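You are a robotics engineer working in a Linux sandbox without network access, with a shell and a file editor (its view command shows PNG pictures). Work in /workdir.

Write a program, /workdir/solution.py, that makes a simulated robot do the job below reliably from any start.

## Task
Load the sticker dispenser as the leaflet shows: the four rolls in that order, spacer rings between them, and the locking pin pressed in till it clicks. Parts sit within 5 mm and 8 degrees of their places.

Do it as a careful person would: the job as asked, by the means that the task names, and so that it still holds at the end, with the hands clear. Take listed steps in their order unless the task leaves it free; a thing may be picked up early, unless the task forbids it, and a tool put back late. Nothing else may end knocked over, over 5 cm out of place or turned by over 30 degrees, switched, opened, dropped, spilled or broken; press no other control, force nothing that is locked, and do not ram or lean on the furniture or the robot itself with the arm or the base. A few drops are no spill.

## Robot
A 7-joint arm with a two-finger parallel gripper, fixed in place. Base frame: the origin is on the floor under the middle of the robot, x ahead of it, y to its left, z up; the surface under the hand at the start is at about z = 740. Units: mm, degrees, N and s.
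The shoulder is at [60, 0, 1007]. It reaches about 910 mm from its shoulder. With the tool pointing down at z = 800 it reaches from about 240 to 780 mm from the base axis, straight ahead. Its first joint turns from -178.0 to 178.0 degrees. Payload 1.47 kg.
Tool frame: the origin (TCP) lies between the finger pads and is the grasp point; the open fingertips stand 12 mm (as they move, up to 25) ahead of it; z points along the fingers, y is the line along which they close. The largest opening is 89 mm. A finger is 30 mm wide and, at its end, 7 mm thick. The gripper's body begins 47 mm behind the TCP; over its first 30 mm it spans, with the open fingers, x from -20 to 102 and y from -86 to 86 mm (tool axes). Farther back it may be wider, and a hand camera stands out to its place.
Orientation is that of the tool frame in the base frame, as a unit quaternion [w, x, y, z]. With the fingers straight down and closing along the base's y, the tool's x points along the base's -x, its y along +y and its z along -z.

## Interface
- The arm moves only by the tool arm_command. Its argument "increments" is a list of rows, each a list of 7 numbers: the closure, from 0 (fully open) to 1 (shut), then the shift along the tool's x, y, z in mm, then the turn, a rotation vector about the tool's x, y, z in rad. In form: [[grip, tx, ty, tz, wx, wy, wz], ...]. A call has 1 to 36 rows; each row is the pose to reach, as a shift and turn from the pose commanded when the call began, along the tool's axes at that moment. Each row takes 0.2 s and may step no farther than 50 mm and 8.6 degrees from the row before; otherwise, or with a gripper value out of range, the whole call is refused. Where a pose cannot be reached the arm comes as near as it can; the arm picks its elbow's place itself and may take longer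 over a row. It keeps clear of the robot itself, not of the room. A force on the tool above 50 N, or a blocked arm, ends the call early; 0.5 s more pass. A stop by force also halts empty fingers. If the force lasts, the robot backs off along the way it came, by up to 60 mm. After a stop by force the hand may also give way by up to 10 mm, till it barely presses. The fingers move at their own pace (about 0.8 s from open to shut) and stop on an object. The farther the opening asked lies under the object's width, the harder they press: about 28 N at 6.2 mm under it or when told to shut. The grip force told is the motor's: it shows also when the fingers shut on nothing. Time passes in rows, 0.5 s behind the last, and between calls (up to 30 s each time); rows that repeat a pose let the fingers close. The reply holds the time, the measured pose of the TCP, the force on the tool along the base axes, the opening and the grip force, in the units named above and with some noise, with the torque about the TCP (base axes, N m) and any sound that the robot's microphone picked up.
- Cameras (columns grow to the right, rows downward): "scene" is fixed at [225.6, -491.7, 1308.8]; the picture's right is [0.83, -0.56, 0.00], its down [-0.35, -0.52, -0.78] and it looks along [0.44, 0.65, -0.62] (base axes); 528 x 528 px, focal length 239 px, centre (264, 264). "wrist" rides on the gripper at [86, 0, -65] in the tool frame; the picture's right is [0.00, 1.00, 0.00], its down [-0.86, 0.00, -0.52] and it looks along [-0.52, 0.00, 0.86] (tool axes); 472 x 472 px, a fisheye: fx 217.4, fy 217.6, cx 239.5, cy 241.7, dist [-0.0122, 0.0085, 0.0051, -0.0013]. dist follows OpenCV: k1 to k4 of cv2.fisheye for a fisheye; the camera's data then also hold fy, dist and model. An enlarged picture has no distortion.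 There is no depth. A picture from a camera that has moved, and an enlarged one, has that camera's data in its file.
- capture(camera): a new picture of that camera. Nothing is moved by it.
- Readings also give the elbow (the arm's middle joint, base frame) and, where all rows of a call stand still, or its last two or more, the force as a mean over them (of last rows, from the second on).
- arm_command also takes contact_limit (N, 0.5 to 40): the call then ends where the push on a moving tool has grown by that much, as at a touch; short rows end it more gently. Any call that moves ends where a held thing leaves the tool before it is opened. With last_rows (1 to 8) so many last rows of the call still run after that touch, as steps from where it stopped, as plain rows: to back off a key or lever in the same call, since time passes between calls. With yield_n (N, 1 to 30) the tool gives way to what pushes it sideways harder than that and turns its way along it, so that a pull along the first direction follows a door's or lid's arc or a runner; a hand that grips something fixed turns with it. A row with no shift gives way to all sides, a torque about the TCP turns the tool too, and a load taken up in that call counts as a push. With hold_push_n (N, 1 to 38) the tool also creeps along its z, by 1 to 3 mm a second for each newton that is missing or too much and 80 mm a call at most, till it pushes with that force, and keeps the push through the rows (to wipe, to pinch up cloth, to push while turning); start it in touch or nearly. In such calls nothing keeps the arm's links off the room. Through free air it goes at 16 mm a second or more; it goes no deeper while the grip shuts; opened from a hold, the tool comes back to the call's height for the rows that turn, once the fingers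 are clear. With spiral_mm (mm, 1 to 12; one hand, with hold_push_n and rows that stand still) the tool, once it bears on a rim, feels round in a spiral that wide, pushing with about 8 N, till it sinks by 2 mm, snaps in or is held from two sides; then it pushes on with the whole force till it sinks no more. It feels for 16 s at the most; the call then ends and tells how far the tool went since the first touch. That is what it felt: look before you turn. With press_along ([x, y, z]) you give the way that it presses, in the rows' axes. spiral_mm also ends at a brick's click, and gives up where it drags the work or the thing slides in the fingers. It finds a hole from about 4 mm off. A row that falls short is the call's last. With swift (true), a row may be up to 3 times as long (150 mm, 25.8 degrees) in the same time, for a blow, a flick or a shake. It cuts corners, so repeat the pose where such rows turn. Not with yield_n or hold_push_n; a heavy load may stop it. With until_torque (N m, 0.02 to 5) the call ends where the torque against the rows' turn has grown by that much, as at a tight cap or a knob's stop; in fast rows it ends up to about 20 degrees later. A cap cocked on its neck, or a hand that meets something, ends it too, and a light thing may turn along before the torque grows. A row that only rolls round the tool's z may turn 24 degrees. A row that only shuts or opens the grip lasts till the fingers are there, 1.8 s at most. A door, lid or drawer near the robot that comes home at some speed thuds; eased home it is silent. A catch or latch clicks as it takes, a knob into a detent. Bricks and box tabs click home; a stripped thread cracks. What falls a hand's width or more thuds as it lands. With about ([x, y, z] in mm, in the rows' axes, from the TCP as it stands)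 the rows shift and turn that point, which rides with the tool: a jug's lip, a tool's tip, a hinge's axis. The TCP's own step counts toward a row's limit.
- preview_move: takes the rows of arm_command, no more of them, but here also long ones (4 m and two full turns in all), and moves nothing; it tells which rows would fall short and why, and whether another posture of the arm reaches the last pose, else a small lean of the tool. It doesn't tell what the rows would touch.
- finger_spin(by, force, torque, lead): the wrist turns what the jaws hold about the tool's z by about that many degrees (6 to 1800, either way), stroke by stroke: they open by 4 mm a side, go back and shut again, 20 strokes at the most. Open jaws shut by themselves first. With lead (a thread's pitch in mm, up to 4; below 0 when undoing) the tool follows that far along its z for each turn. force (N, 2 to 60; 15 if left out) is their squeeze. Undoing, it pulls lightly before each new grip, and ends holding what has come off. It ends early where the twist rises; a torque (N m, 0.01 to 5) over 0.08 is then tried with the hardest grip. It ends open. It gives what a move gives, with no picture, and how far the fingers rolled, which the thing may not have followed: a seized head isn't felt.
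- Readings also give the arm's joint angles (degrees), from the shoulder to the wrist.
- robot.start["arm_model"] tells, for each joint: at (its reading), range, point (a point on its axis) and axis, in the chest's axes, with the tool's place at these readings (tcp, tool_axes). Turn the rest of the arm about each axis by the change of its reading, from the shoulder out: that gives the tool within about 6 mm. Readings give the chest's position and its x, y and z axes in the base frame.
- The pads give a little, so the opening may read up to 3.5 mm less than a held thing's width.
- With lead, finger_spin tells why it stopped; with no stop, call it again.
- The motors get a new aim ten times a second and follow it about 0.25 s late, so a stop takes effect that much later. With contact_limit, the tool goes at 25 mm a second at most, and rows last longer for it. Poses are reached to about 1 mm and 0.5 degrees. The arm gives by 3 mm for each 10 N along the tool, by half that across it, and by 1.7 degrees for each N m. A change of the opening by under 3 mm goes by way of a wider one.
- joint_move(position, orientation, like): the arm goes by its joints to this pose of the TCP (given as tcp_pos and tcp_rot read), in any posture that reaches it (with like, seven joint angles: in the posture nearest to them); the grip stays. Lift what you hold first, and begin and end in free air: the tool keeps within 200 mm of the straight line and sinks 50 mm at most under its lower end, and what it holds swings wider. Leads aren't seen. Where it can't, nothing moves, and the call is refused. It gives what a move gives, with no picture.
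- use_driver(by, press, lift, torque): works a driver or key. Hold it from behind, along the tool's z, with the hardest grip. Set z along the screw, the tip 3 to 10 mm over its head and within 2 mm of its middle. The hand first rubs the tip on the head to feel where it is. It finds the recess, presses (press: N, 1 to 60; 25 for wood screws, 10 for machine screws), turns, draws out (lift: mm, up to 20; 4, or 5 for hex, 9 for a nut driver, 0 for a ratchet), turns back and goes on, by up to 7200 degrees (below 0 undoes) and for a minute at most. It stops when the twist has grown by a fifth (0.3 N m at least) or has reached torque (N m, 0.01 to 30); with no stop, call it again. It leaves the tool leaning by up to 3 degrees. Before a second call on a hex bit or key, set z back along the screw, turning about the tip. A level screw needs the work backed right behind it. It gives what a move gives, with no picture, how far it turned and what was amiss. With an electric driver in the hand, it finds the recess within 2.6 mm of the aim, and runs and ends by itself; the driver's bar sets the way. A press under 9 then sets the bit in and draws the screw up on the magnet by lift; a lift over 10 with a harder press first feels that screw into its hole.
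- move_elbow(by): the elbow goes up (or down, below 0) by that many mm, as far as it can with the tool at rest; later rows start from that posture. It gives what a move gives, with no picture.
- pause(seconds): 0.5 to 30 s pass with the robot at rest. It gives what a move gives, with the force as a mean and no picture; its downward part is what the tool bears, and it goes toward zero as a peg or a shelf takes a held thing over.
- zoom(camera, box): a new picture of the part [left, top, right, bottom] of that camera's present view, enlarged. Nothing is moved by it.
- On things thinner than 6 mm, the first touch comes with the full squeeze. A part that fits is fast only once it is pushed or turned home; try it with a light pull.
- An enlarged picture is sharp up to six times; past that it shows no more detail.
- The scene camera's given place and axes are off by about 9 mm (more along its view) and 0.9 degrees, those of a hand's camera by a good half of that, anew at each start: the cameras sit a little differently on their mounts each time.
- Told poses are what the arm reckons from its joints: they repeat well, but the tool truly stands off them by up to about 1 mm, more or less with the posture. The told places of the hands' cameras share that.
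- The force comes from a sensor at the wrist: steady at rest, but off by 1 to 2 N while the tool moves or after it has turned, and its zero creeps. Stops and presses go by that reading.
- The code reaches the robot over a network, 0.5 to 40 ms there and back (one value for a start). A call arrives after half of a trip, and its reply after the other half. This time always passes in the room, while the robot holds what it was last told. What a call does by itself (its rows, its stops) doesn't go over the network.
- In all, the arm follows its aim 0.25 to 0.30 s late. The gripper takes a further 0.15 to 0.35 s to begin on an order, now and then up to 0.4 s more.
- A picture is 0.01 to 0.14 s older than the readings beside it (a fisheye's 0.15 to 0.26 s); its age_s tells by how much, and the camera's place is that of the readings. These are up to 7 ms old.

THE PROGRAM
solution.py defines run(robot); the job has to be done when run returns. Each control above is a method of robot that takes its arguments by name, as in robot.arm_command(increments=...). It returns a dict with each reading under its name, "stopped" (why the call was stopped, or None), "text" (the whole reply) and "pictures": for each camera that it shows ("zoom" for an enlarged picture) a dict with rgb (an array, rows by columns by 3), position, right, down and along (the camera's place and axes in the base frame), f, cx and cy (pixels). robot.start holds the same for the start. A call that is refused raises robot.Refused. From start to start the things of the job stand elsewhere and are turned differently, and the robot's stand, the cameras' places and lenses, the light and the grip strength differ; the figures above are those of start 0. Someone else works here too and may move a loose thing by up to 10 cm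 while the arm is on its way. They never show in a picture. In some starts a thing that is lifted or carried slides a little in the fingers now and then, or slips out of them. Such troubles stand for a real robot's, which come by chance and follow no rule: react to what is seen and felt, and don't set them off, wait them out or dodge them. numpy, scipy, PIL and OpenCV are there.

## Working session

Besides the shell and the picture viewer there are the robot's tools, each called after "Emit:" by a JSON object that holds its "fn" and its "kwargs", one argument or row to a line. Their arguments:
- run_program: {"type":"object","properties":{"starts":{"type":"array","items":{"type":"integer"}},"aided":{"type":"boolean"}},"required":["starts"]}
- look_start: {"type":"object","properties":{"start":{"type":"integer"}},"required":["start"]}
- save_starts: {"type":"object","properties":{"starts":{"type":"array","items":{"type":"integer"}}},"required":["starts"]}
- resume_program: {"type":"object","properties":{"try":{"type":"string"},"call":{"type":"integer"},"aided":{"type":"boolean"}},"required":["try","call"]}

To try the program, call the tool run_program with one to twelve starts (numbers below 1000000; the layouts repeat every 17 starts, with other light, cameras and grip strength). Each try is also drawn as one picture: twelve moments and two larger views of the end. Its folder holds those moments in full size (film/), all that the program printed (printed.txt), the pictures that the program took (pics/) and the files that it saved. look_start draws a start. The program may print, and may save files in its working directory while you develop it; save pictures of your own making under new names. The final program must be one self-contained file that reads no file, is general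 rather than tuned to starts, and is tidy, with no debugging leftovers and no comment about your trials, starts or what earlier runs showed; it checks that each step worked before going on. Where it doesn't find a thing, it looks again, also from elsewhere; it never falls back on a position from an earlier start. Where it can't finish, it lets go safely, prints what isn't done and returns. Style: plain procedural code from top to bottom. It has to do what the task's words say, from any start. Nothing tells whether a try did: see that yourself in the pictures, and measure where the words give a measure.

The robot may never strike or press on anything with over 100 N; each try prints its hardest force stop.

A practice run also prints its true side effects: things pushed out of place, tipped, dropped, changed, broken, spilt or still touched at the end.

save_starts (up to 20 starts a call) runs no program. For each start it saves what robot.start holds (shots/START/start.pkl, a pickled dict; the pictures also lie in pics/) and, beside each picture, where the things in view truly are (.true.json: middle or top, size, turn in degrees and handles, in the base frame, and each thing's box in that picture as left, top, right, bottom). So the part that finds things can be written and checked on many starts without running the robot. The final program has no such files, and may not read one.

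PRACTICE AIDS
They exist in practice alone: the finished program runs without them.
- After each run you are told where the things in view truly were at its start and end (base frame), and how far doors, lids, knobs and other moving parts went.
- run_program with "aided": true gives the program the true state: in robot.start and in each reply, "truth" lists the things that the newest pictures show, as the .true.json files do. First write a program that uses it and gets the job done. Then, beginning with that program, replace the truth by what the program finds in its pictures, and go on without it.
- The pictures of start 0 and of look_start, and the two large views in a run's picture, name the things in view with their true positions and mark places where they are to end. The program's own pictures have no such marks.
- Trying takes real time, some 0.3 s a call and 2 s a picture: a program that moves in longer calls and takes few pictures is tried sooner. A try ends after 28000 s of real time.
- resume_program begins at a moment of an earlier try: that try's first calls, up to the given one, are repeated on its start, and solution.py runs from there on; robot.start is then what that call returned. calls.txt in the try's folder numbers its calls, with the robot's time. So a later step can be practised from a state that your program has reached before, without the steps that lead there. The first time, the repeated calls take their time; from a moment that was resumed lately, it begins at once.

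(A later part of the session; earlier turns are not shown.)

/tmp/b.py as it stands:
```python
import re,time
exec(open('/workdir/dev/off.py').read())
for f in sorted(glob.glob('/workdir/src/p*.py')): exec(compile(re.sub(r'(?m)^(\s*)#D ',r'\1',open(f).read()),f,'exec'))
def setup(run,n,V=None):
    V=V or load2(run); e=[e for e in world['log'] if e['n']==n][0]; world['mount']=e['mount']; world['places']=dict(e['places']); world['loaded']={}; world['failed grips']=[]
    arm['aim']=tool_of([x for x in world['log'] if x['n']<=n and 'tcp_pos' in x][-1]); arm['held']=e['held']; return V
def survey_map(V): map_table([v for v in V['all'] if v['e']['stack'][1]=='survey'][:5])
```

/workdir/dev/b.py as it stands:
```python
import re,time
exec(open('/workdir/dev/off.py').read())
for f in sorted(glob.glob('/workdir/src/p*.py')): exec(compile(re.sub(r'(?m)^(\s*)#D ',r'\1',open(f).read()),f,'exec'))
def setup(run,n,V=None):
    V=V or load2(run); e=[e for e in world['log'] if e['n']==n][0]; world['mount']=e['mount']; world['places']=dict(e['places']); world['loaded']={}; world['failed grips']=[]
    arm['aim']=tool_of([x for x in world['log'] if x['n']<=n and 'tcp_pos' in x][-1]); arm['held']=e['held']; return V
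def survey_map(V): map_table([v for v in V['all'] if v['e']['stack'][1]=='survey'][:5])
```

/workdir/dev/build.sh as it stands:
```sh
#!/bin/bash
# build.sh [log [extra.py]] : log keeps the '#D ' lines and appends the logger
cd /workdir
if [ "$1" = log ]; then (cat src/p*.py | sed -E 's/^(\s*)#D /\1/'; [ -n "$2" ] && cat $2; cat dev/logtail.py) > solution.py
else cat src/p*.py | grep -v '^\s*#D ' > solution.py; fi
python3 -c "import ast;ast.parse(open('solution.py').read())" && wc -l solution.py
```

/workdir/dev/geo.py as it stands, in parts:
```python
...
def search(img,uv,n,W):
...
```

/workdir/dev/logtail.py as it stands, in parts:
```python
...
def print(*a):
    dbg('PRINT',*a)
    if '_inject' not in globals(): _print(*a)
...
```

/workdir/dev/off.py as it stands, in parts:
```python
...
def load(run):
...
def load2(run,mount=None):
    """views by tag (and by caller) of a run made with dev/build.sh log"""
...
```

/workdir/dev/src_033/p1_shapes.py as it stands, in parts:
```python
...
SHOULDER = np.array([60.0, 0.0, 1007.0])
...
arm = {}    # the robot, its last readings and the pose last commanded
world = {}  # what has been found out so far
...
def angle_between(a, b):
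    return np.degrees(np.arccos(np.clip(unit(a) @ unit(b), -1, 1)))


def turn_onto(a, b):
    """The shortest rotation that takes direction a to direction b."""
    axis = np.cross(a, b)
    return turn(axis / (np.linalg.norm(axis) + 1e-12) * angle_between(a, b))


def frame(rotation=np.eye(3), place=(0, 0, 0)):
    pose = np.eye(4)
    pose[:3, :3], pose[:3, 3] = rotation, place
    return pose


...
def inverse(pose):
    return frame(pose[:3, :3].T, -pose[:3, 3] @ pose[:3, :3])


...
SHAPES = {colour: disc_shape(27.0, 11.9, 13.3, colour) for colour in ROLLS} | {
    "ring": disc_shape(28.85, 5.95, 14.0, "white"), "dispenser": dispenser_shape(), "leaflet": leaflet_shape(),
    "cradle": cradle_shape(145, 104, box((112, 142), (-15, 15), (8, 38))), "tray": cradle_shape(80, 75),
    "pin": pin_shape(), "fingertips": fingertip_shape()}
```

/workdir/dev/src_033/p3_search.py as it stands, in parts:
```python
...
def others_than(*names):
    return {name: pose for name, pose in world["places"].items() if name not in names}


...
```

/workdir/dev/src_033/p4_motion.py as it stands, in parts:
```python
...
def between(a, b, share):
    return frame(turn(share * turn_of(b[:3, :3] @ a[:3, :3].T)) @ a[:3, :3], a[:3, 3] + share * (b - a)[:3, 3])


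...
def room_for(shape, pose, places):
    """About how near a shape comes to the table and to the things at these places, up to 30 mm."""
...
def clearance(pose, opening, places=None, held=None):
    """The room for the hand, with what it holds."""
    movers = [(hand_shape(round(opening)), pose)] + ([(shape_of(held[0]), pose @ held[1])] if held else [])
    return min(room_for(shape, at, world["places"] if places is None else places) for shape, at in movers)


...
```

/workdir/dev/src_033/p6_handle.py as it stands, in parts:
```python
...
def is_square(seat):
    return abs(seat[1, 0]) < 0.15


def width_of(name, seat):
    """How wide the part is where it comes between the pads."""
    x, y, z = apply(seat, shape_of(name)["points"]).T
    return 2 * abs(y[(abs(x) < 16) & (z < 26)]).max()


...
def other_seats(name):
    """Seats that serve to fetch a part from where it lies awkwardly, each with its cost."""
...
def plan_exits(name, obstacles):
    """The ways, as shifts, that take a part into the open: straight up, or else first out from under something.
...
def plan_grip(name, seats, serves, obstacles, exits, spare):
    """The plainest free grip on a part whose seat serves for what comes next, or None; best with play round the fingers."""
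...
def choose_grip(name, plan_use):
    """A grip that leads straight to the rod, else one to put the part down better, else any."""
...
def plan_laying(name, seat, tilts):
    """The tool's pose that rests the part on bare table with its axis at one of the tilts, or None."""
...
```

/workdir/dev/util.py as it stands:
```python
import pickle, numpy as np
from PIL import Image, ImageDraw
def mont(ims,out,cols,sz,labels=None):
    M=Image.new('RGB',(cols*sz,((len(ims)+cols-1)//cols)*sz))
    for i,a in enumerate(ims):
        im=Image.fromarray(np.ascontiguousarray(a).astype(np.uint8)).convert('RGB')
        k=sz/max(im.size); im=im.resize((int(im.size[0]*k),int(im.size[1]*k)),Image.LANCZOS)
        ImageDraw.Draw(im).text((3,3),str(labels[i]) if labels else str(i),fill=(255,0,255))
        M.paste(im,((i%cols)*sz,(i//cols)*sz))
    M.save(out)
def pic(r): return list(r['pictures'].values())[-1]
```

```bash
cd /workdir; for s in 160 163; do echo $s; tail -62 runs/033_start$s/calls.txt | tr '\n' ';'; echo; ls runs/033_start$s/pics/*.png | tail -22 | xargs -n1 basename | tr '\n' ' '; echo; done; cat dev/mont.py
```

```text
160
262 531.2 s arm_command;263 531.2 s zoom;264 538.8 s arm_command;265 540.1 s arm_command;266 541.5 s arm_command;267 541.5 s zoom;268 542.7 s arm_command;269 545.5 s arm_command;270 547.2 s arm_command;271 550.0 s arm_command;272 556.8 s arm_command;273 558.4 s arm_command;274 563.2 s arm_command;275 564.2 s arm_command;276 565.6 s arm_command;277 568.0 s arm_command;278 569.5 s arm_command;279 572.9 s arm_command;280 572.9 s zoom;281 577.5 s arm_command;282 577.5 s zoom;283 582.1 s arm_command;284 582.2 s zoom;285 590.5 s arm_command;286 592.1 s arm_command;287 593.6 s arm_command;288 593.6 s zoom;289 594.9 s arm_command;290 598.1 s arm_command;291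 598.9 s arm_command;292 600.2 s arm_command;293 603.0 s arm_command;294 609.4 s arm_command;295 609.4 s zoom;296 609.5 s zoom;297 611.1 s arm_command;298 612.9 s arm_command;299 612.9 s zoom;300 613.2 s zoom;301 614.5 s arm_command;302 615.9 s arm_command;303 617.0 s arm_command;304 618.2 s arm_command;305 619.4 s arm_command;306 622.1 s arm_command;307 623.3 s arm_command;308 624.2 s arm_command;309 625.4 s arm_command;310 627.4 s arm_command;311 629.1 s arm_command;312 631.7 s arm_command;313 632.8 s move_elbow;314 633.9 s arm_command;315 633.9 s zoom;316 637.2 s arm_command;317 639.0 s arm_command;318 640.3 s arm_command;319 646.4 s arm_command;320 648.0 s arm_command;321 649.4 s arm_command;322 651.1 s arm_command;323 652.5 s arm_command;
267_zoom.png 270_zoom.png 271_zoom.png 278_zoom.png 281_wrist.png 283_wrist.png 285_wrist.png 289_wrist.png 293_wrist.png 296_zoom.png 298_zoom.png 302_zoom.png 306_zoom.png 320_zoom.png 323_zoom.png 325_zoom.png 329_zoom.png 337_zoom.png 338_zoom.png 341_zoom.png 342_zoom.png 357_zoom.png 
163
395 883.5 s arm_command;396 884.5 s move_elbow;397 885.6 s arm_command;398 885.6 s zoom;399 890.2 s arm_command;400 891.3 s move_elbow;401 892.4 s arm_command;402 892.4 s zoom;403 899.5 s arm_command;404 900.9 s arm_command;405 902.4 s arm_command;406 902.4 s zoom;407 903.6 s arm_command;408 906.4 s arm_command;409 911.9 s arm_command;410 913.0 s arm_command;411 915.6 s arm_command;412 919.6 s arm_command;413 921.1 s arm_command;414 925.6 s arm_command;415 926.6 s arm_command;416 927.9 s arm_command;417 930.3 s arm_command;418 931.8 s arm_command;419 935.2 s arm_command;420 935.2 s zoom;421 939.7 s arm_command;422 939.7 s zoom;423 944.3 s arm_command;424 945.1 s move_elbow;425 946.3 s arm_command;426 946.3 s zoom;427 954.5 s arm_command;428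 955.8 s arm_command;429 957.3 s arm_command;430 957.3 s zoom;431 958.6 s arm_command;432 961.3 s arm_command;433 962.4 s arm_command;434 965.2 s arm_command;435 969.8 s arm_command;436 969.8 s zoom;437 969.9 s zoom;438 971.4 s arm_command;439 973.1 s arm_command;440 973.2 s zoom;441 973.4 s zoom;442 974.6 s arm_command;443 977.6 s arm_command;444 978.7 s arm_command;445 980.5 s arm_command;446 982.2 s arm_command;447 984.7 s arm_command;448 984.8 s zoom;449 988.0 s arm_command;450 990.0 s arm_command;451 991.3 s arm_command;452 997.2 s arm_command;453 998.8 s arm_command;454 1000.1 s arm_command;455 1001.9 s arm_command;456 1003.2 s arm_command;
416_zoom.png 419_zoom.png 420_zoom.png 427_zoom.png 429_wrist.png 432_wrist.png 434_wrist.png 436_wrist.png 440_wrist.png 443_zoom.png 447_zoom.png 452_zoom.png 456_zoom.png 470_zoom.png 473_zoom.png 477_zoom.png 481_zoom.png 487_zoom.png 488_zoom.png 491_zoom.png 492_zoom.png 499_zoom.png 
import sys
from PIL import Image, ImageDraw
out=sys.argv[1]; cols=int(sys.argv[2]); sz=int(sys.argv[3]); fs=sys.argv[4:]
M=Image.new('RGB',(cols*sz,((len(fs)+cols-1)//cols)*sz))
for i,f in enumerate(fs):
    im=Image.open(f).convert('RGB'); im.thumbnail((sz,sz),Image.LANCZOS) if max(im.size)>sz else None
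    if max(im.size)<sz: im=im.resize((sz*im.size[0]//max(im.size),sz*im.size[1]//max(im.size)),Image.BICUBIC)
    ImageDraw.Draw(im).text((3,3),'/'.join(f.split('/')[-3:]).replace('/pics',''),fill=(255,0,255))
    M.paste(im,((i%cols)*sz,(i//cols)*sz))
M.save(out)
```

```bash
cd /workdir; python3 dev/mont.py /tmp/m.png 4 380 runs/033_start160/pics/{296,298,302,306}_zoom.png runs/033_start163/pics/{443,447,452,456}_zoom.png; sed -n 140,251p src/p1_shapes.py
```

```text
                a, b = corners[np.delete(hull.simplices[i], k)]
                count = max(1, round(np.linalg.norm(b - a) / spacing))
                edges += [[a + (b - a) * (s + 0.5) / count, unit(b - a), first, second] for s in range(count)]
                colours += [colour] * count
    for samples in curves:
        edges += list(samples)
        colours += [""] * len(samples)
    points = np.vstack([np.array(edges)[:, 0]] + [corners for corners, _ in solids])
    bounds = np.array([[corners.min(0), corners.max(0)] for corners, _ in solids])
    return {"faces": faces, "edges": np.array(edges), "colours": np.array(colours), "points": points,
            "bounds": bounds, "size": np.linalg.norm(points, axis=1).max() + 15}


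def disc_shape(radius, half, bore, colour):
    bores = [curve(lathe([(side * half, bore)], sides=28), side * X) for side in (-1, 1)]
    shape = make_shape([(lathe([(-half, radius), (half, radius)], sides=48), colour)], bores, 3.0)
    return shape | {"radius": radius, "half": half}


def dispenser_shape(*load):
    corner = [(12.7 + 20 * np.cos(a), 88.5 + 20 * np.sin(a)) for a in np.radians(np.arange(10, 91, 20))]
    upright = np.array([[x, side * y, z] for x in (ROD_ROOT - 9.5, ROD_ROOT) for side in (-1, 1)
                        for y, z in corner + [(44.6, 12)]])
    rod = lathe([(ROD_ROOT, ROD_RADIUS), (ROD_TIP - 5, ROD_RADIUS), (ROD_TIP, 7.8)], ROD_HEIGHT, 32)
    rim = np.array([3.05 * heading(a) for a in range(0, 360, 15)])
    rim[:, 2] = np.sqrt(ROD_RADIUS ** 2 - rim[:, 1] ** 2)
    hole = curve(rim + [ROD_HOLE, 0, ROD_HEIGHT], unit(rim * [0, 1, 1]))
    plate = box((-1, 1), (-1, 1), (0.12, 1)) * PLATE
    return make_shape([(plate, "grey"), (upright, "grey"), (rod, ""), *load], [hole])


def leaflet_shape():
    def patch(left, right, low, high, front):
        return np.array([x * X + v * SHEET_UP + y * Y for x, v, y in box((left, right), (low, high), (front, 0.5))])
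    return make_shape([(patch(-210, 210, 0, 292, 0), "white"), (patch(56, 196, 14.5, 80, -0.1), "dark")], spacing=10)


def cradle_shape(half, rails_end, *extras):
    rails = [box((5 - half, rails_end), (13 * side, 26 * side), (8, 13)) for side in (-1, 1)]
    return make_shape([(part, "wood") for part in (box((-half, half), (-40, 40), (1, 8)), *rails, *extras)])


def pin_shape():
    head = lathe([(-HEAD_HALF, 7.6), (1.4 - HEAD_HALF, HEAD_RADIUS), (HEAD_HALF, HEAD_RADIUS)], sides=24)
    collar = lathe([(HEAD_HALF, 4.8), (PIN_COLLAR, 4.8)], sides=20)
    shaft = lathe([(PIN_COLLAR, 3.0), (PIN_TIP - 2.1, 3.0), (PIN_TIP, 1.75)], sides=16)
    shape = make_shape([(head, "black"), (collar, "steel"), (shaft, "steel")], spacing=1.5)
    return shape | {"radius": HEAD_RADIUS, "half": HEAD_HALF}


def tip_reach(opening):
    """How far the fingertips stand ahead of the TCP: they swing on links."""
    return np.sqrt(55 ** 2 - (opening / 2 - 8.9) ** 2) - 30


def hand_corners(opening):
    """The hand's solids in the tool frame: the fingers first, the camera last."""
    tip, inner = tip_reach(opening), opening / 2
    knuckle = min(inner + 52, 86)
    finger = [np.vstack([box((-15, 15), (inner, inner + 7), (tip - 41, tip - 3)),
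                         box((-12, 12), (inner, inner + 7), (tip,))]),
              box((-11, 11), (inner + 7, inner + 14), (tip - 45, tip - 10)),
              np.array([[x, y, z] for x in (-13, 13) for y, z in [(inner + 3, tip - 41), (inner + 19, tip - 40),
                        (knuckle, tip - 66), (knuckle, tip - 80), (12, -50)]])]
    body = np.vstack([box((-25, 25), (-53, 53), (-47,)), box((-40, 40), (-57, 57), (-150, -290))])
    return (finger + [part * [1, -1, 1] for part in finger]
            + [body, box((-55, -28), (-16, 16), (-120, -76)), box((62, 104), (-22, 22), (-95, -47))])


@cache
def hand_shape(opening):
    return make_shape([(corners, "") for corners in hand_corners(opening)], spacing=5)


def fingertip_shape():
    """The ends of the open fingers, without the margin that the hand's solids have."""
    shape = make_shape([(corners - 1.3 * Z, "") for corners in hand_corners(FULL_OPENING)[0:4:3]], spacing=1.5)
    ends = shape["edges"][:, 0, 2] > tip_reach(FULL_OPENING) - 29
    return shape | {"edges": shape["edges"][ends], "colours": shape["colours"][ends]}


def kind_of(name):
    return name.split()[0]


def shape_of(name):
    return SHAPES[kind_of(name)]


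def gap(shape, pose, other, other_pose, least):
    """About how far two things are apart, if that is under the least gap so far; below 0 they overlap."""
    relative = inverse(other_pose) @ pose
    for mover, at, thing in (shape, relative, other), (other, inverse(relative), shape):
        points, (lows, highs) = at[:3, :3] @ mover["points"].T + at[:3, 3:], thing["bounds"].transpose(1, 0, 2)
        for k in np.flatnonzero(np.maximum(lows - points.max(1), points.min(1) - highs).max(1) < least):
            outside, planes = np.maximum(lows[k, :, None] - points, points - highs[k, :, None]).max(0), thing["faces"][k]
            heights = (planes[:, :3] @ points[:, outside < least] + planes[:, 3:]).max(0)
            least = np.maximum(heights, outside[outside < least]).min(initial=least)
    return least


def placed(faces, pose):
    """The solids' faces, moved to a pose."""
    return [planes @ inverse(pose) for planes in faces]


SHAPES = {colour: disc_shape(27.0, 11.9, 13.3, colour) for colour in ROLLS} | {
    "ring": disc_shape(28.85, 5.95, 14.0, "white"), "dispenser": dispenser_shape(), "leaflet": leaflet_shape(),
    "cradle": cradle_shape(145, 104, box((112, 142), (-15, 15), (8, 38))), "tray": cradle_shape(80, 75),
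    "pin": pin_shape(), "fingertips": fingertip_shape()}
```

View /tmp/m.png

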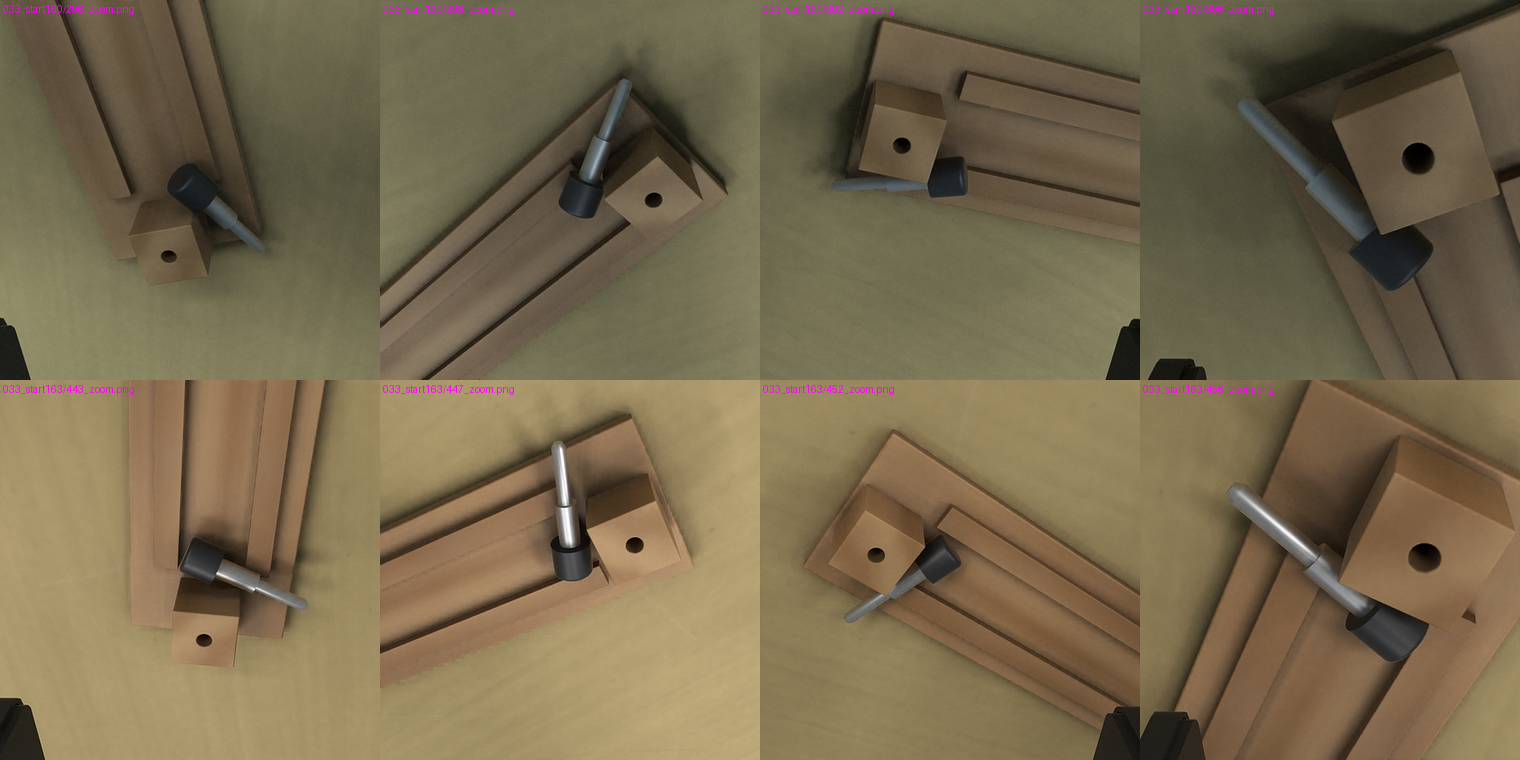

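```bash
cd /workdir; cat > solution.py <<'E'
def run(robot):
    s=robot.start
    print({k:s.get(k) for k in ('time','tcp_pos','tcp_rot','wrist_force','grip_width','heard','stopped')})
    for cam in 'wrist','scene':
        r=robot.capture(camera=cam)
        print(cam,[(t['name'],t['centre'],t['yaw'],t.get('tilt')) for t in r['truth'] if 'roll cradle' in t['name'] or 'pin' in t['name']])
E
```

```text
(no output)
```

Emit:
{"fn": "resume_program", "kwargs": {
  "try": "033_start160",
  "call": 270,
  "aided": true
}}

```text
start 160: the program ran to its end; ended at 547 s after 2 calls; force stops 0; side effects: sd pin is still touched; picture: runs/035_start160/film.png
truly, at the start (base frame, mm): sticker dispenser middle [647.0, 130.0, 794.0], turned -111.0 degrees; blue sticker roll middle [538.0, -185.0, 775.0], turned -162.0 degrees; spacer ring middle [630.0, 456.0, 777.0], turned -28.0 degrees; red sticker roll middle [500.0, -71.0, 775.0], turned -162.0 degrees; spacer ring middle [605.0, 407.0, 777.0], turned -28.0 degrees; yellow sticker roll middle [557.0, -242.0, 775.0], turned -162.0 degrees; spacer ring middle [579.0, 358.0, 777.0], turned -28.0 degrees; green sticker roll middle [519.0, -128.0, 775.0], turned -162.0 degrees; locking pin middle [599.0, -282.0, 760.0], turned -133.0 degrees; spacer cradle middle [605.0, 407.0, 747.0], turned -118.0 degrees
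truly, at the end (base frame, mm): sticker dispenser middle [647.0, 130.0, 794.0], turned -111.0 degrees; blue sticker roll middle [679.0, 213.0, 814.0], turned -21.0 degrees; spacer ring middle [646.0, 127.0, 814.0], turned 159.0 degrees; red sticker roll middle [666.0, 179.0, 814.0], turned -21.0 degrees; spacer ring middle [659.0, 161.0, 814.0], turned 159.0 degrees; yellow sticker roll middle [652.0, 144.0, 814.0], turned 159.0 degrees; green sticker roll middle [639.0, 109.0, 814.0], turned 160.0 degrees; locking pin middle [595.0, -287.0, 757.0], turned -155.0 degrees; roll cradle middle [537.0, -176.0, 759.0], turned -72.0 degrees
{'time': 547.2, 'tcp_pos': [585.8, -263.3, 784.0], 'tcp_rot': [-0.017, -0.689, 0.724, -0.025], 'wrist_force': [0.7, 0.1, 0.7], 'grip_width': 22.0, 'heard': None, 'stopped': None}
wrist [('locking pin', [595.0, -287.0, 757.0], -155.0, 74), ('roll cradle', [537.0, -176.0, 759.0], -72.0, 0)]
scene [('locking pin', [595.0, -287.0, 757.0], -155.0, 74), ('roll cradle', [537.0, -176.0, 759.0], -72.0, 0)]
```

Emit:
{"fn": "resume_program", "kwargs": {
  "try": "033_start160",
  "call": 271,
  "aided": true
}}

```text
start 160: the program ran to its end; ended at 550 s after 2 calls; force stops 0; side effects: sd pin is still touched; picture: runs/036_start160/film.png
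truly, at the start (base frame, mm): sticker dispenser middle [647.0, 130.0, 794.0], turned -111.0 degrees; blue sticker roll middle [538.0, -185.0, 775.0], turned -162.0 degrees; spacer ring middle [630.0, 456.0, 777.0], turned -28.0 degrees; red sticker roll middle [500.0, -71.0, 775.0], turned -162.0 degrees; spacer ring middle [605.0, 407.0, 777.0], turned -28.0 degrees; yellow sticker roll middle [557.0, -242.0, 775.0], turned -162.0 degrees; spacer ring middle [579.0, 358.0, 777.0], turned -28.0 degrees; green sticker roll middle [519.0, -128.0, 775.0], turned -162.0 degrees; locking pin middle [599.0, -282.0, 760.0], turned -133.0 degrees; spacer cradle middle [605.0, 407.0, 747.0], turned -118.0 degrees
truly, at the end (base frame, mm): sticker dispenser middle [647.0, 130.0, 794.0], turned -111.0 degrees; blue sticker roll middle [679.0, 213.0, 814.0], turned -21.0 degrees; locking pin middle [585.0, -289.0, 811.0], turned -178.0 degrees; roll cradle middle [506.0, -178.0, 759.0], turned -85.0 degrees
{'time': 550.0, 'tcp_pos': [585.4, -263.8, 839.0], 'tcp_rot': [-0.017, -0.689, 0.724, -0.025], 'wrist_force': [0.0, 0.0, -0.5], 'grip_width': 17.7, 'heard': None, 'stopped': None}
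wrist [('locking pin', [585.0, -289.0, 811.0], -178.0, 71), ('roll cradle', [506.0, -178.0, 759.0], -85.0, 0)]
scene [('locking pin', [585.0, -289.0, 811.0], -178.0, 71), ('roll cradle', [506.0, -178.0, 759.0], -85.0, 0)]
```

```bash
cd /workdir; cat > /tmp/pg.py <<'E'
import glob,re
for f in sorted(glob.glob('runs/0[23]*/mylog.txt')):
    L=open(f).read().split('\n'); s=int(f.split('start')[1].split('/')[0])
    for i,l in enumerate(L):
        if ' grip pin ' in l and ' grip pin ' not in L[i+1]:
            m=re.search(r'grip pin (\d+) (\[.*?\]) (\[.*?\]) (\S+) .*?opening\': (?:np.float64\()?([\d.]+).*?\} (\d+) (\S+)',l)
            if not m: print('??',l[:150]); continue
            cl=[x for x in L[i+1:i+16] if 'set_opening<close_on' in x or 'pick_up' in x and '<genexpr><feel<<genexpr>' in x]
            w=[re.search(r' w (\S+)',x)[1] for x in cl]
            pr=[x.split('PRINT')[1][:60] for x in L[i+1:i+22] if 'PRINT' in x]
            ld=any('lay_down' in x for x in L[i+1:i+22])
            if ld or pr: print(f.split('/')[1],s%17,m[1],m[2],m[3],m[4],m[5][:5],m[7],w,'LAY' if ld else '',pr)
E
python3 /tmp/pg.py
```

```text
?? [710] grip pin 6 [-0.5   0.    0.87] [0. 0. 8.] 17.50 17 True 14 29.43 [ 0.  0. 55.]
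?? [754] grip pin 210 [ 0.94  0.   -0.34] [-46.98   0.    38.1 ] 5.94 17 True 2 14.73 [20.  0. 55.]
?? [798] grip pin 226 [-0.94  0.   -0.34] [46.98  0.   38.1 ] 5.94 17 True 2 18.60 [ 0.  0. 55.]
?? [842] grip pin 37 [0.94 0.   0.34] [-3.  0. 21.] 17.50 17 True 14 15.10 [ 0.  0. 55.]
?? [884] grip pin 323 [0.71 0.71 0.  ] [-6.  0. 20.] 50.37 17 True 2 3.75 [-10.   -17.32  55.  ]
?? [937] grip pin 51 [1. 0. 0.] [-6.  0. 20.] 17.50 17 True 2 6.65 [20.  0. 55.]
?? [793] grip pin 2 [-0.17  0.    0.98] [0. 0. 8.] 17.50 17 True 14 8.35 [ 0.  0. 55.]
?? [823] grip pin 12 [0.74 0.   0.67] [-7.  0. 20.] 17.50 17 True 14 35.47 [ 0.  0. 55.]
?? [1891] grip pin 363 [ 0.71 -0.71  0.  ] [-6.  0. 20.] 50.37 17 True 2 3.86 [ 0.  0. 55.]
?? [1923] grip pin 123 [1. 0. 0.] [-42.   0.  20.] 5.94 17 True 2 7.42 [ 0.  0. 55.]
?? [1954] grip pin 11 [0.74 0.   0.67] [-7.  0. 18.] 17.50 17 True 14 34.20 [ 0.  0. 55.]
?? [692] grip pin 4 [-0.34  0.    0.94] [0. 0. 8.] 17.50 17 True 14 17.17 [ 0.  0. 55.]
?? [629] grip pin 399 [-0.58 -0.71  0.41] [-6.  0. 20.] 34.19 17 True 0 9.17 [ 0.  0. 55.]
?? [662] grip pin 12 [0.74 0.   0.67] [-7.  0. 20.] 17.50 17 True 14 34.39 [ 0.  0. 55.]
?? [1288] grip pin 0 [0. 0. 1.] [0. 0. 8.] 17.50 17 True 14 0.39 [ 0.  0. 55.]
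?? [1318] grip pin 11 [0.74 0.   0.67] [-7.  0. 18.] 17.50 17 True 14 18.24 [ 0.  0. 55.]
023_start69 1 367 [ 0.66 -0.71  0.24] [-6.  0. 20.] 49.14 66.14 24.04 ['65.90', '20.80', '0.00']  [" Trying again: the part 'pin' has slipped out of the fingers"]
023_start69 1 327 [0.66 0.71 0.24] [-6.  0. 20.] 49.14 66.14 4.08 ['66.40', '17.60', '17.60'] LAY []
023_start75 7 366 [ 0.66 -0.71  0.24] [ 0.  0. 21.] 43.33 60.33 5.60 ['59.90', '22.00', '22.00'] LAY []
023_start83 15 399 [-0.58 -0.71  0.41] [-6.  0. 20.] 34.19 51.18 11.75 ['50.80', '22.40', '22.40'] LAY []
024_start100 15 399 [-0.58 -0.71  0.41] [-6.  0. 20.] 34.19 51.18 7.61 ['51.50', '22.80', '22.80'] LAY []
024_start92 7 366 [ 0.66 -0.71  0.24] [ 0.  0. 21.] 43.33 60.33 4.11 ['60.10', '22.10', '22.10'] LAY []
024_start94 9 6 [-0.5   0.    0.87] [0. 0. 8.] 17.50 34.5 32.06 ['34.50', '17.50', '17.50']  [" Trying again: the part 'pin' has slipped out of the fingers"]
024_start94 9 267 [-0.85  0.42 -0.31] [-6.  0. 20.] 24.14 41.14 28.98 ['41.20', '17.50', '17.50'] LAY []
024_start95 10 123 [1. 0. 0.] [-42.   0.  20.] 5.94 12.94 5.58 ['12.40', '5.90', '5.90'] LAY []
024_start96 11 27 [-0.94  0.   -0.34] [-6.  0. 20.] 17.50 34.5 9.24 ['33.90', '17.60', '17.60'] LAY []
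026_start112 10 18 [0.85 0.   0.53] [ 0.  0. 19.] 17.50 34.5 35.14 ['34.70']  [" Trying again: the last look does not show the part 'pin'"]
026_start112 10 363 [ 0.71 -0.71  0.  ] [-6.  0. 20.] 50.37 67.37 5.35 ['67.90', '18.00', '17.70'] LAY []
026_start113 11 227 [-0.94  0.   -0.34] [40.98  0.   37.1 ] 5.94 22.94 8.84 ['23.20']  [" Trying again: the last look does not show the part 'pin'"]
026_start113 11 27 [-0.94  0.   -0.34] [-6.  0. 20.] 17.50 34.5 9.99 ['35.30', '17.60', '17.60'] LAY []
029_start134 15 399 [-0.58 -0.71  0.41] [-6.  0. 20.] 34.19 51.18 7.43 ['50.80', '22.30', '22.30'] LAY []
029_start143 7 366 [ 0.66 -0.71  0.24] [ 0.  0. 21.] 43.33 60.33 3.41 ['60.50', '21.10', '17.90'] LAY []
031_start148 12 13 [0.74 0.   0.67] [-3.  0. 21.] 17.40 34.4 34.36 ['33.80']  [" Trying again: something is in the fingers' way to the part "]
031_start148 12 28 [0.62 0.   0.79] [-7.  0. 20.] 17.40 34.4 44.46 ['34.60']  [" Trying again: something is in the fingers' way to the part "]
031_start148 12 55 [0.82 0.   0.57] [ 1.37  0.   25.16] 17.40 34.4 28.33 ['33.80']  [" Trying again: something is in the fingers' way to the part "]
031_start148 12 255 [0.74 0.42 0.52] [-6.  0. 20.] 22.70 39.70 27.56 ['39.20']  [" Trying again: something is in the fingers' way to the part "]
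031_start148 12 78 [-0.82  0.    0.57] [-7.37  0.   26.16] 17.40 34.4 28.09 ['34.60']  [" Trying again: something is in the fingers' way to the part "]
031_start148 12 12 [0.74 0.   0.67] [-7.  0. 20.] 17.40 34.4 34.75 ['34.60']  [" Trying again: something is in the fingers' way to the part "]
031_start148 12 55 [0.82 0.   0.57] [ 1.37  0.   25.16] 17.40 34.4 27.44 ['34.60']  [" Trying again: something is in the fingers' way to the part "]
031_start148 12 28 [0.62 0.   0.79] [-7.  0. 20.] 17.40 24.4 44.85 ['24.10']  [" Trying again: something is in the fingers' way to the part "]
031_start148 12 255 [0.74 0.42 0.52] [-6.  0. 20.] 22.70 39.70 27.58 ['39.60']  [" Trying again: something is in the fingers' way to the part "]
031_start148 12 13 [0.74 0.   0.67] [-3.  0. 21.] 17.40 34.4 34.66 ['34.60']  [" Trying again: something is in the fingers' way to the part "]
031_start148 12 28 [0.62 0.   0.79] [-7.  0. 20.] 17.40 34.4 44.77 ['33.80']  [" Trying again: something is in the fingers' way to the part "]
031_start148 12 55 [0.82 0.   0.57] [ 1.37  0.   25.16] 17.40 24.4 28.69 ['24.50']  [" Trying again: something is in the fingers' way to the part ", ' Not done: the pin is not home. Still to be put on: pin.']
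034_start160 7 366 [ 0.66 -0.71  0.24] [ 0.  0. 21.] 45.38 62.38 4.14 ['62.90', '22.00', '22.00'] LAY []
034_start163 10 363 [ 0.71 -0.71  0.  ] [-6.  0. 20.] 51.49 68.48 3.75 ['68.60', '30.40', '22.40', '22.40'] LAY []
```

```bash
cd /workdir; cat dev/off.py; cat dev/ed.py; ls shots | tr '\n' ' '
```

```text
# offline helpers: load the sources and logs
import sys,pickle,time,numpy as np
sys.path.insert(0,'/workdir/dev')
from util import mont,pic
import os
for f in sorted(os.listdir('/workdir/src')):
    if f.startswith('p') and f.endswith('.py'): exec(compile(open('/workdir/src/'+f).read(),f,'exec'))
np.set_printoptions(precision=2,suppress=True,linewidth=170)
def tool_of(r):
    q=r['tcp_rot']; return frame(Rotation.from_quat([*q[1:],q[0]]).as_matrix(),r['tcp_pos'])
def load(run):
    L=pickle.load(open(f'/workdir/runs/{run}/log.pkl','rb')); s=L[0][1]; world.clear()
    world['told mount']=world['mount']=inverse(tool_of(s))@camera_pose(s['pictures']['wrist']); world['table']=740.; world['places']={}
    V={}
    for t,r in L[1:]:
        if t=='scene' or 'last' not in r: continue
        v=make_view(pic(r),r['last']['grip_width']); v['truth']=r.get('truth'); v['rgb']=pic(r)['rgb']; V.setdefault(t,[]).append(v)
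    learn_table_colour((V.get('survey') or list(V.values())[0])[0]['image'])
    return V
def true_pose(t):
    c=np.array(t['centre']); n=t['name']; R=turn(Z*t['yaw'])
    if 'dispenser' in n or 'cradle' in n: return frame(R,[c[0],c[1],740])
    if 'leaflet' in n: return frame(R,[c[0],c[1],740]-R[:,1]*92)
    if 'pin' in n:
        ax=-(R@turn(X*t['tilt']))[:,2]; return along(ax,c-21.5*ax)
    return frame(turn(Z*(t['yaw']+90)),c)
def kind(t):
    n=t['name']; return {'sticker dispenser':'dispenser','spacer ring':'ring','locking pin':'pin','roll cradle':'cradle','spacer cradle':None}.get(n,n.split()[0])
def things(v,k): return [true_pose(t) for t in v['truth'] if kind(t)==k]
def draw(v,*items,k=2):
    im=cv2.resize(v['rgb'],None,fx=k,fy=k,interpolation=cv2.INTER_CUBIC)
    for it in items:
        P=outline(SHAPES[it[0]],it[1],v,it[2] if len(it)>2 else ())[0]
        for q in project(v,P): cv2.circle(im,tuple(int(round(x)) for x in ((q+.5)*k-.5)*4),7,(255,0,255),-1,cv2.LINE_AA,2)
    return im
RUNS=['009_start%d'%s for s in (1,2,3,7,9,10,11,15)]
import json,glob
def start_truth(run):
    n=int(run.split('start')[1])%17
    T=json.load(open(glob.glob(f'/workdir/shots/{n}/pics/*scene.true.json')[0]))
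    T=T if isinstance(T,list) else T['things']
    return T
def err(p,t): 
    if p is None: return None
    d=inverse(t)@p; return np.r_[d[:3,3],turn_of(d[:3,:3])].round(1)
def tr(run,k): return [true_pose(t) for t in start_truth(run) if kind(t)==k]
from PIL import Image
def load2(run,mount=None):
    """views by tag (and by caller) of a run made with dev/build.sh log"""
    D=pickle.load(open(f'/workdir/runs/{run}/log2.pkl','rb')); world.clear()
    world.update({'told mount':D['told'],'mount':D['told'] if mount is None else mount,'table':740.,'places':{}})
    files=sorted((f for f in glob.glob(f'/workdir/runs/{run}/pics/*.png') if '/000_' not in f),key=lambda f:int(os.path.basename(f).split('_')[0]))
    V={}; world['log']=D['log']; [e['stack'].extend(['']*3) for e in D['log']]; T=list(D['start'].get('truth') or [])
    for e in D['log']:
        for k,p in e['pics'].items():
            if e['call'] not in('capture','zoom'): continue
            p=dict(p); p['rgb']=np.array(Image.open(files.pop(0)).convert('RGB'))
            v=make_view(p,e['opening']); v.update(rgb=p['rgb'],truth=e.get('truth'),e=e,n=e['n']); V.setdefault(e['tag'] or e['stack'][1],[]).append(v); V.setdefault('all',[]).append(v)
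    learn_table_colour(V['all'][0]['image'])
    return V
def tr2(V,k):
    out=[]
    for v in V['all']:
        for p in things(v,k):
            if all(distance(p,q)>5 for q in out): out.append(p)
    return out
RUNS2=['011_start1','011_start9']+['012_start%d'%s for s in (20,24,27,28,29,31,32,22,33,25)]
def dbg(*a): print(*[round(float(x),2) if isinstance(x,float) else x for x in a])
def derr(p,t):
    d=inverse(t)@p; a=d[:3,0]*np.sign(d[0,0]); return np.r_[d[:3,3],np.degrees(a[1:])].round(1)
def sub(f,a,b):
    f='/workdir/src/'+f; s=open(f).read(); assert s.count(a)==1,(f,a,s.count(a)); open(f,'w').write(s.replace(a,b))
def fn(f,name,new):
    """replace a top-level function"""
    import re
    f='/workdir/src/'+f; s=open(f).read(); a=s.index('def %s('%name); m=re.search(r'\n\n\n(?=\S)',s[a:])
    b=a+m.start() if m else len(s.rstrip('\n'))
    open(f,'w').write(s[:a]+new.strip('\n')+s[b:] if new else s[:a]+s[b+3:])
0 1 10 11 12 13 14 15 16 2 3 4 5 6 7 8 9 
```

```bash
cd /workdir; cat > /tmp/pg2.py <<'E'
exec(open('/tmp/b.py').read())
import sys
_d=dbg
RUNS='023_start69 023_start75 023_start83 024_start100 024_start92 024_start95 024_start96 026_start113 029_start134 029_start143 034_start160 034_start163'.split()
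def prep(run):
    V=load2(run); n=[e['n'] for e in world['log'] if 'close_on' in e['stack'] and 'load_pin' in e['stack']][0]
    setup(run,n,V); e=[e for e in world['log'] if e['n']==n][0]; world['table']=e.get('table') or 740.; arm['opening']=88.8
    survey_map(V); return V
def desc(g):
    s=g['seat']; grasp=g['part']@inverse(s); shift=inverse(s)[0,3]
    return 'axis %s shift %.0f z %.0f width %.0f open %.0f lean %.0f cost %.0f exit %s'%(s[:3,0].round(2),shift,(s[:3,3]+shift*s[:3,0])[2],width_of('pin',s),g['opening'],angle_between(grasp[:3,2],-Z),g['cost'],g['exit'][-1].round())
if __name__=='__main__':
  for run in RUNS:
    prep(run); dbg=lambda *a:None
    loc=inverse(world['places']['cradle'])@world['places']['pin']
    print(run,int(run.split('start')[1])%17,'pin in cradle',loc[:3,3].round(),loc[:3,0].round(2),'r',round(np.linalg.norm((world['places']['pin'][:3,3]-SHOULDER)[:2])))
    obs=others_than('pin'); ex=plan_exits('pin',obs); S=other_seats('pin')
    t=time.time(); g=choose_grip('pin',plan_pinning); print('   now   ',desc(g),round(time.time()-t,1))
    for nm,seats in ('head',[s for s in S if is_square(s[1]) and inverse(s[1])[0,3]<15]),('shaft',[s for s in S if is_square(s[1]) and inverse(s[1])[0,3]>=15]),('askew25',[s for s in S if .3<abs(s[1][1,0])<.5]):
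        g=plan_grip('pin',seats,lambda seat: plan_laying('pin',seat,(0,)),obs,ex,2); print('   ',nm,desc(g) if g else None)
E
timeout 560 python3 /tmp/pg2.py
```

```text
023_start69 1 pin in cradle [123. -33.  15.] [-0.73  0.68  0.05] r 608
   now    axis [-0.91  0.42  0.  ] shift -5 z 20 width 23 open 30 lean 4 cost 36 exit [ 0.  0. 55.] 1.5
    head None
    shaft None
    askew25 axis [-0.91  0.42  0.  ] shift -5 z 20 width 23 open 30 lean 4 cost 36 exit [ 0.  0. 55.]
023_start75 7 pin in cradle [102.  17.  23.] [ 0.88  0.44 -0.17] r 587
   now    axis [ 0.66 -0.71  0.24] shift -5 z 20 width 45 open 62 lean 6 cost 47 exit [ 0.  0. 55.] 1.6
    head None
    shaft axis [1. 0. 0.] shift 52 z 19 width 6 open 23 lean 10 cost 69 exit [ 0.  0. 55.]
    askew25 None
023_start83 15 pin in cradle [132. -31.  17.] [ 0.82  0.48 -0.31] r 635
   now    axis [-0.58 -0.71  0.41] shift -12 z 15 width 34 open 51 lean 12 cost 52 exit [ 0.  0. 55.] 1.6
    head None
    shaft None
    askew25 None
024_start100 15 pin in cradle [134. -31.  18.] [ 0.81  0.5  -0.32] r 632
   now    axis [-0.58 -0.71  0.41] shift -12 z 15 width 34 open 51 lean 8 cost 48 exit [ 0.  0. 55.] 1.4
    head None
    shaft None
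    askew25 None
024_start92 7 pin in cradle [102.  17.  23.] [ 0.88  0.43 -0.17] r 586
   now    axis [ 0.66 -0.71  0.24] shift -5 z 20 width 45 open 62 lean 4 cost 47 exit [ 0.  0. 55.] 1.2
    head None
    shaft axis [1. 0. 0.] shift 52 z 19 width 6 open 23 lean 10 cost 69 exit [ 0.  0. 55.]
    askew25 None
024_start95 10 pin in cradle [98. -3. 17.] [0.3  0.95 0.1 ] r 658
   now    axis [1. 0. 0.] shift 44 z 20 width 10 open 27 lean 6 cost 44 exit [ 0.  0. 55.] 1.1
    head None
    shaft axis [1. 0. 0.] shift 44 z 20 width 10 open 27 lean 6 cost 44 exit [ 0.  0. 55.]
    askew25 None
024_start96 11 pin in cradle [158.  29.  10.] [-0.96 -0.22  0.19] r 693
   now    axis [-0.94  0.   -0.34] shift 1 z 20 width 17 open 34 lean 9 cost 26 exit [ 0.  0. 55.] 0.8
    head axis [-0.94  0.   -0.34] shift 1 z 20 width 17 open 34 lean 9 cost 26 exit [ 0.  0. 55.]
    shaft None
    askew25 None
026_start113 11 pin in cradle [120.  34.  10.] [-0.93 -0.3   0.19] r 662
   now    axis [-0.94  0.   -0.34] shift 53 z 20 width 6 open 23 lean 9 cost 69 exit [ 0.  0. 55.] 1.2
    head None
    shaft axis [-0.94  0.   -0.34] shift 53 z 20 width 6 open 23 lean 9 cost 69 exit [ 0.  0. 55.]
    askew25 None
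029_start134 15 pin in cradle [133. -30.  19.] [ 0.82  0.48 -0.32] r 636
   now    axis [-0.58 -0.71  0.41] shift -12 z 15 width 34 open 51 lean 7 cost 48 exit [ 0.  0. 55.] 1.5
    head None
    shaft None
    askew25 None
029_start143 7 pin in cradle [103.  18.  24.] [ 0.9   0.39 -0.21] r 589
   now    axis [ 0.66 -0.71  0.24] shift -5 z 20 width 45 open 62 lean 3 cost 45 exit [ 0.  0. 55.] 1.2
    head None
    shaft axis [1. 0. 0.] shift 52 z 21 width 6 open 13 lean 12 cost 72 exit [ 0.  0. 55.]
    askew25 None
034_start160 7 pin in cradle [101.  17.  24.] [ 0.89  0.41 -0.19] r 587
   now    axis [ 0.66 -0.71  0.24] shift -5 z 20 width 45 open 62 lean 4 cost 46 exit [ 0.  0. 55.] 1.3
    head axis [-1.  0.  0.] shift -15 z 20 width 17 open 24 lean 12 cost 37 exit [ 0.  0. 55.]
    shaft axis [1. 0. 0.] shift 58 z 20 width 6 open 23 lean 11 cost 70 exit [ 0.  0. 55.]
    askew25 None
034_start163 10 pin in cradle [96. -5. 17.] [0.33 0.94 0.05] r 656
   now    axis [ 0.71 -0.71  0.  ] shift 4 z 20 width 51 open 68 lean 4 cost 47 exit [ 0.  0. 55.] 1.1
    head None
    shaft axis [1. 0. 0.] shift 51 z 20 width 6 open 23 lean 4 cost 63 exit [ 0.  0. 55.]
    askew25 None
```

```bash
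cd /workdir; cat > /tmp/pg3.py <<'E'
__name__='x'
exec(open('/tmp/pg2.py').read())
for run in RUNS:
    prep(run); dbg=lambda *a:None
    g=choose_grip('pin',plan_pinning)
    if is_square(g['seat']): continue
    s=g['seat']; grasp=g['part']@inverse(s); obs=others_than('pin')
    sq=frame(turn_onto(s[:3,0],s[:3,0]*[1,0,1])@s[:3,:3],s[:3,3]*[1,0,1])
    print(run,int(run.split('start')[1])%17,desc(g),'| swing room',[round(room_for(SHAPES['pin'],grasp@between(s,sq,t),obs),1) for t in (0,.25,.5,.75,1)],'hand',[round(clearance(grasp,w,obs),1) for w in (width_of('pin',s),30,22,17.4)])
E
timeout 560 python3 /tmp/pg3.py
cat > /tmp/cr.py <<'E'
import glob,pickle,numpy as np
for f in sorted(glob.glob('runs/0[23]*/log2.pkl')):
    s=int(f.split('start')[1].split('/')[0])
    if s%17 not in (1,15,7,10) or f.split('/')[1][:3] in('020','021','022','025','026'): continue
    D=pickle.load(open(f,'rb')); c=[(t['centre'],t['yaw']) for e in D['log'] if 'load_pin' in e['stack'] for t in e.get('truth') or [] if 'roll cradle' in t['name']]
    if c: print(f.split('/')[1],s%17,c[0],c[-1])
E
python3 /tmp/cr.py
```

```text
023_start69 1 axis [-0.91  0.42  0.  ] shift -5 z 20 width 23 open 30 lean 4 cost 36 exit [ 0.  0. 55.] | swing room [np.float64(-2.3), np.float64(-2.3), np.float64(-2.7), np.float64(-3.9), np.float64(-5.8)] hand [np.float64(1.2), np.float64(1.3), np.float64(1.2), np.float64(1.2)]
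023_start75 7 axis [ 0.66 -0.71  0.24] shift -5 z 20 width 45 open 62 lean 6 cost 47 exit [ 0.  0. 55.] | swing room [np.float64(-1.5), np.float64(-0.8), np.float64(-1.9), np.float64(-6.4), np.float64(-10.9)] hand [np.float64(3.4), np.float64(0.7), np.float64(-0.7), np.float64(-1.5)]
023_start83 15 axis [-0.58 -0.71  0.41] shift -12 z 15 width 34 open 51 lean 12 cost 52 exit [ 0.  0. 55.] | swing room [np.float64(-1.8), np.float64(-3.1), np.float64(-4.7), np.float64(-5.5), np.float64(-5.5)] hand [np.float64(1.5), np.float64(1.8), np.float64(1.7), np.float64(1.6)]
024_start100 15 axis [-0.58 -0.71  0.41] shift -12 z 15 width 34 open 51 lean 8 cost 48 exit [ 0.  0. 55.] | swing room [np.float64(-2.3), np.float64(-5.3), np.float64(-7.7), np.float64(-9.2), np.float64(-9.8)] hand [np.float64(2.8), np.float64(2.8), np.float64(2.7), np.float64(2.9)]
024_start92 7 axis [ 0.66 -0.71  0.24] shift -5 z 20 width 45 open 62 lean 4 cost 47 exit [ 0.  0. 55.] | swing room [np.float64(-1.6), np.float64(-1.0), np.float64(-1.8), np.float64(-6.3), np.float64(-10.4)] hand [np.float64(3.4), np.float64(0.7), np.float64(-0.7), np.float64(-1.6)]
029_start134 15 axis [-0.58 -0.71  0.41] shift -12 z 15 width 34 open 51 lean 7 cost 48 exit [ 0.  0. 55.] | swing room [np.float64(-1.9), np.float64(-5.0), np.float64(-7.3), np.float64(-8.9), np.float64(-9.6)] hand [np.float64(1.8), np.float64(1.8), np.float64(2.9), np.float64(3.3)]
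029_start143 7 axis [ 0.66 -0.71  0.24] shift -5 z 20 width 45 open 62 lean 3 cost 45 exit [ 0.  0. 55.] | swing room [np.float64(-1.7), np.float64(-1.2), np.float64(-2.1), np.float64(-7.3), np.float64(-10.9)] hand [np.float64(4.1), np.float64(1.1), np.float64(-0.4), np.float64(-1.3)]
034_start160 7 axis [ 0.66 -0.71  0.24] shift -5 z 20 width 45 open 62 lean 4 cost 46 exit [ 0.  0. 55.] | swing room [np.float64(0.2), np.float64(-0.1), np.float64(-2.3), np.float64(-7.2), np.float64(-11.0)] hand [np.float64(5.8), np.float64(3.0), np.float64(1.5), np.float64(0.6)]
034_start163 10 axis [ 0.71 -0.71  0.  ] shift 4 z 20 width 51 open 68 lean 4 cost 47 exit [ 0.  0. 55.] | swing room [np.float64(-1.1), np.float64(-1.7), np.float64(-4.1), np.float64(-7.9), np.float64(-11.5)] hand [np.float64(2.9), np.float64(-5.7), np.float64(-8.1), np.float64(-7.0)]
023_start69 1 ([160.0, -527.0, 759.0], -126.0) ([160.0, -538.0, 759.0], -124.0)
023_start75 7 ([535.0, -176.0, 759.0], -72.0) ([534.0, -178.0, 759.0], -72.0)
023_start83 15 ([608.0, -210.0, 759.0], -84.0) ([609.0, -209.0, 759.0], -84.0)
024_start100 15 ([607.0, -211.0, 759.0], -84.0) ([608.0, -211.0, 759.0], -84.0)
024_start86 1 ([159.0, -526.0, 759.0], -126.0) ([159.0, -526.0, 759.0], -126.0)
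024_start92 7 ([535.0, -176.0, 759.0], -71.0) ([533.0, -177.0, 759.0], -72.0)
024_start95 10 ([227.0, -601.0, 759.0], -147.0) ([227.0, -601.0, 759.0], -147.0)
029_start134 15 ([610.0, -211.0, 759.0], -85.0) ([610.0, -210.0, 759.0], -85.0)
029_start143 7 ([536.0, -176.0, 759.0], -72.0) ([522.0, -179.0, 759.0], -78.0)
034_start160 7 ([536.0, -175.0, 759.0], -72.0) ([535.0, -175.0, 759.0], -72.0)
034_start163 10 ([227.0, -602.0, 759.0], -147.0) ([224.0, -609.0, 759.0], -144.0)
```

```bash
cd /workdir; cat > solution.py <<'E'
def run(robot):
    s=robot.start
    print({k:s.get(k) for k in ('time','tcp_pos','tcp_rot','grip_width','heard','stopped')})
    t=s['time']
    for k in range(16):
        r=robot.capture(camera='scene')
        print(t,[(t['centre'],t['yaw'],t.get('tilt')) for t in r['truth'] if 'red' in t['name']])
        p=robot.pause(seconds=0.5 if k<10 else 2); t=(p['time'],p.get('heard'))
E
```

```text
(no output)
```

Emit:
{"fn": "resume_program", "kwargs": {
  "try": "033_start159",
  "call": 141,
  "aided": true
}}

```text
start 159: the program ran to its end; ended at 318 s after 32 calls; force stops 0; side effects: sd red on the floor; picture: runs/037_start159/film.png
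truly, at the start (base frame, mm): sticker dispenser middle [629.0, -216.0, 794.0], turned -151.0 degrees; blue sticker roll middle [391.0, -490.0, 775.0], turned 156.0 degrees; spacer ring middle [784.0, 68.0, 777.0], turned -40.0 degrees; red sticker roll middle [440.0, -380.0, 775.0], turned 156.0 degrees; spacer ring middle [748.0, 25.0, 777.0], turned -40.0 degrees; yellow sticker roll middle [367.0, -545.0, 775.0], turned 156.0 degrees; spacer ring middle [713.0, -17.0, 777.0], turned -40.0 degrees; green sticker roll middle [416.0, -435.0, 775.0], turned 156.0 degrees; locking pin middle [344.0, -597.0, 782.0], turned -114.0 degrees
truly, at the end (base frame, mm): sticker dispenser middle [629.0, -216.0, 794.0], turned -151.0 degrees; blue sticker roll middle [708.0, -173.0, 814.0], turned -61.0 degrees; yellow sticker roll middle [367.0, -545.0, 775.0], turned 156.0 degrees; spacer ring middle [692.0, -182.0, 814.0], turned 119.0 degrees; green sticker roll middle [416.0, -435.0, 775.0], turned 156.0 degrees; locking pin middle [344.0, -597.0, 782.0], turned -114.0 degrees; roll cradle middle [395.0, -481.0, 759.0], turned -114.0 degrees; leaflet middle [826.0, -445.0, 873.0], turned -145.0 degrees
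{'time': 293.1, 'tcp_pos': [551.7, -256.0, 861.5], 'tcp_rot': [-0.001, 0.97, 0.244, 0.006], 'grip_width': 53.3, 'heard': None, 'stopped': None}
293.1 [([556.0, -253.0, 819.0], 118.0, 90)]
(294.1, None) [([531.0, -204.0, 780.0], -62.0, 90)]
(295.1, None) [([427.0, -8.0, 767.0], 118.0, 90)]
(296.1, 'thud') [([478.0, 256.0, 29.0], 53.0, 104)]
(297.2, None) [([704.0, 532.0, 27.0], 50.0, 90)]
(298.2, None) [([874.0, 732.0, 27.0], -130.0, 90)]
(299.2, None) [([985.0, 863.0, 27.0], -130.0, 90)]
(300.3, None) [([1036.0, 924.0, 27.0], 50.0, 90)]
(301.3, None) [([1041.0, 929.0, 27.0], 50.0, 90)]
(302.3, None) [([1041.0, 929.0, 27.0], 50.0, 90)]
(303.3, None) [([1041.0, 929.0, 27.0], 50.0, 90)]
(305.9, None) [([1041.0, 929.0, 27.0], 50.0, 90)]
(308.4, None) [([1041.0, 929.0, 27.0], 50.0, 90)]
(310.9, None) [([1041.0, 929.0, 27.0], 50.0, 90)]
(313.4, None) [([1041.0, 929.0, 27.0], 50.0, 90)]
(316.0, None) [([1041.0, 929.0, 27.0], 50.0, 90)]
```

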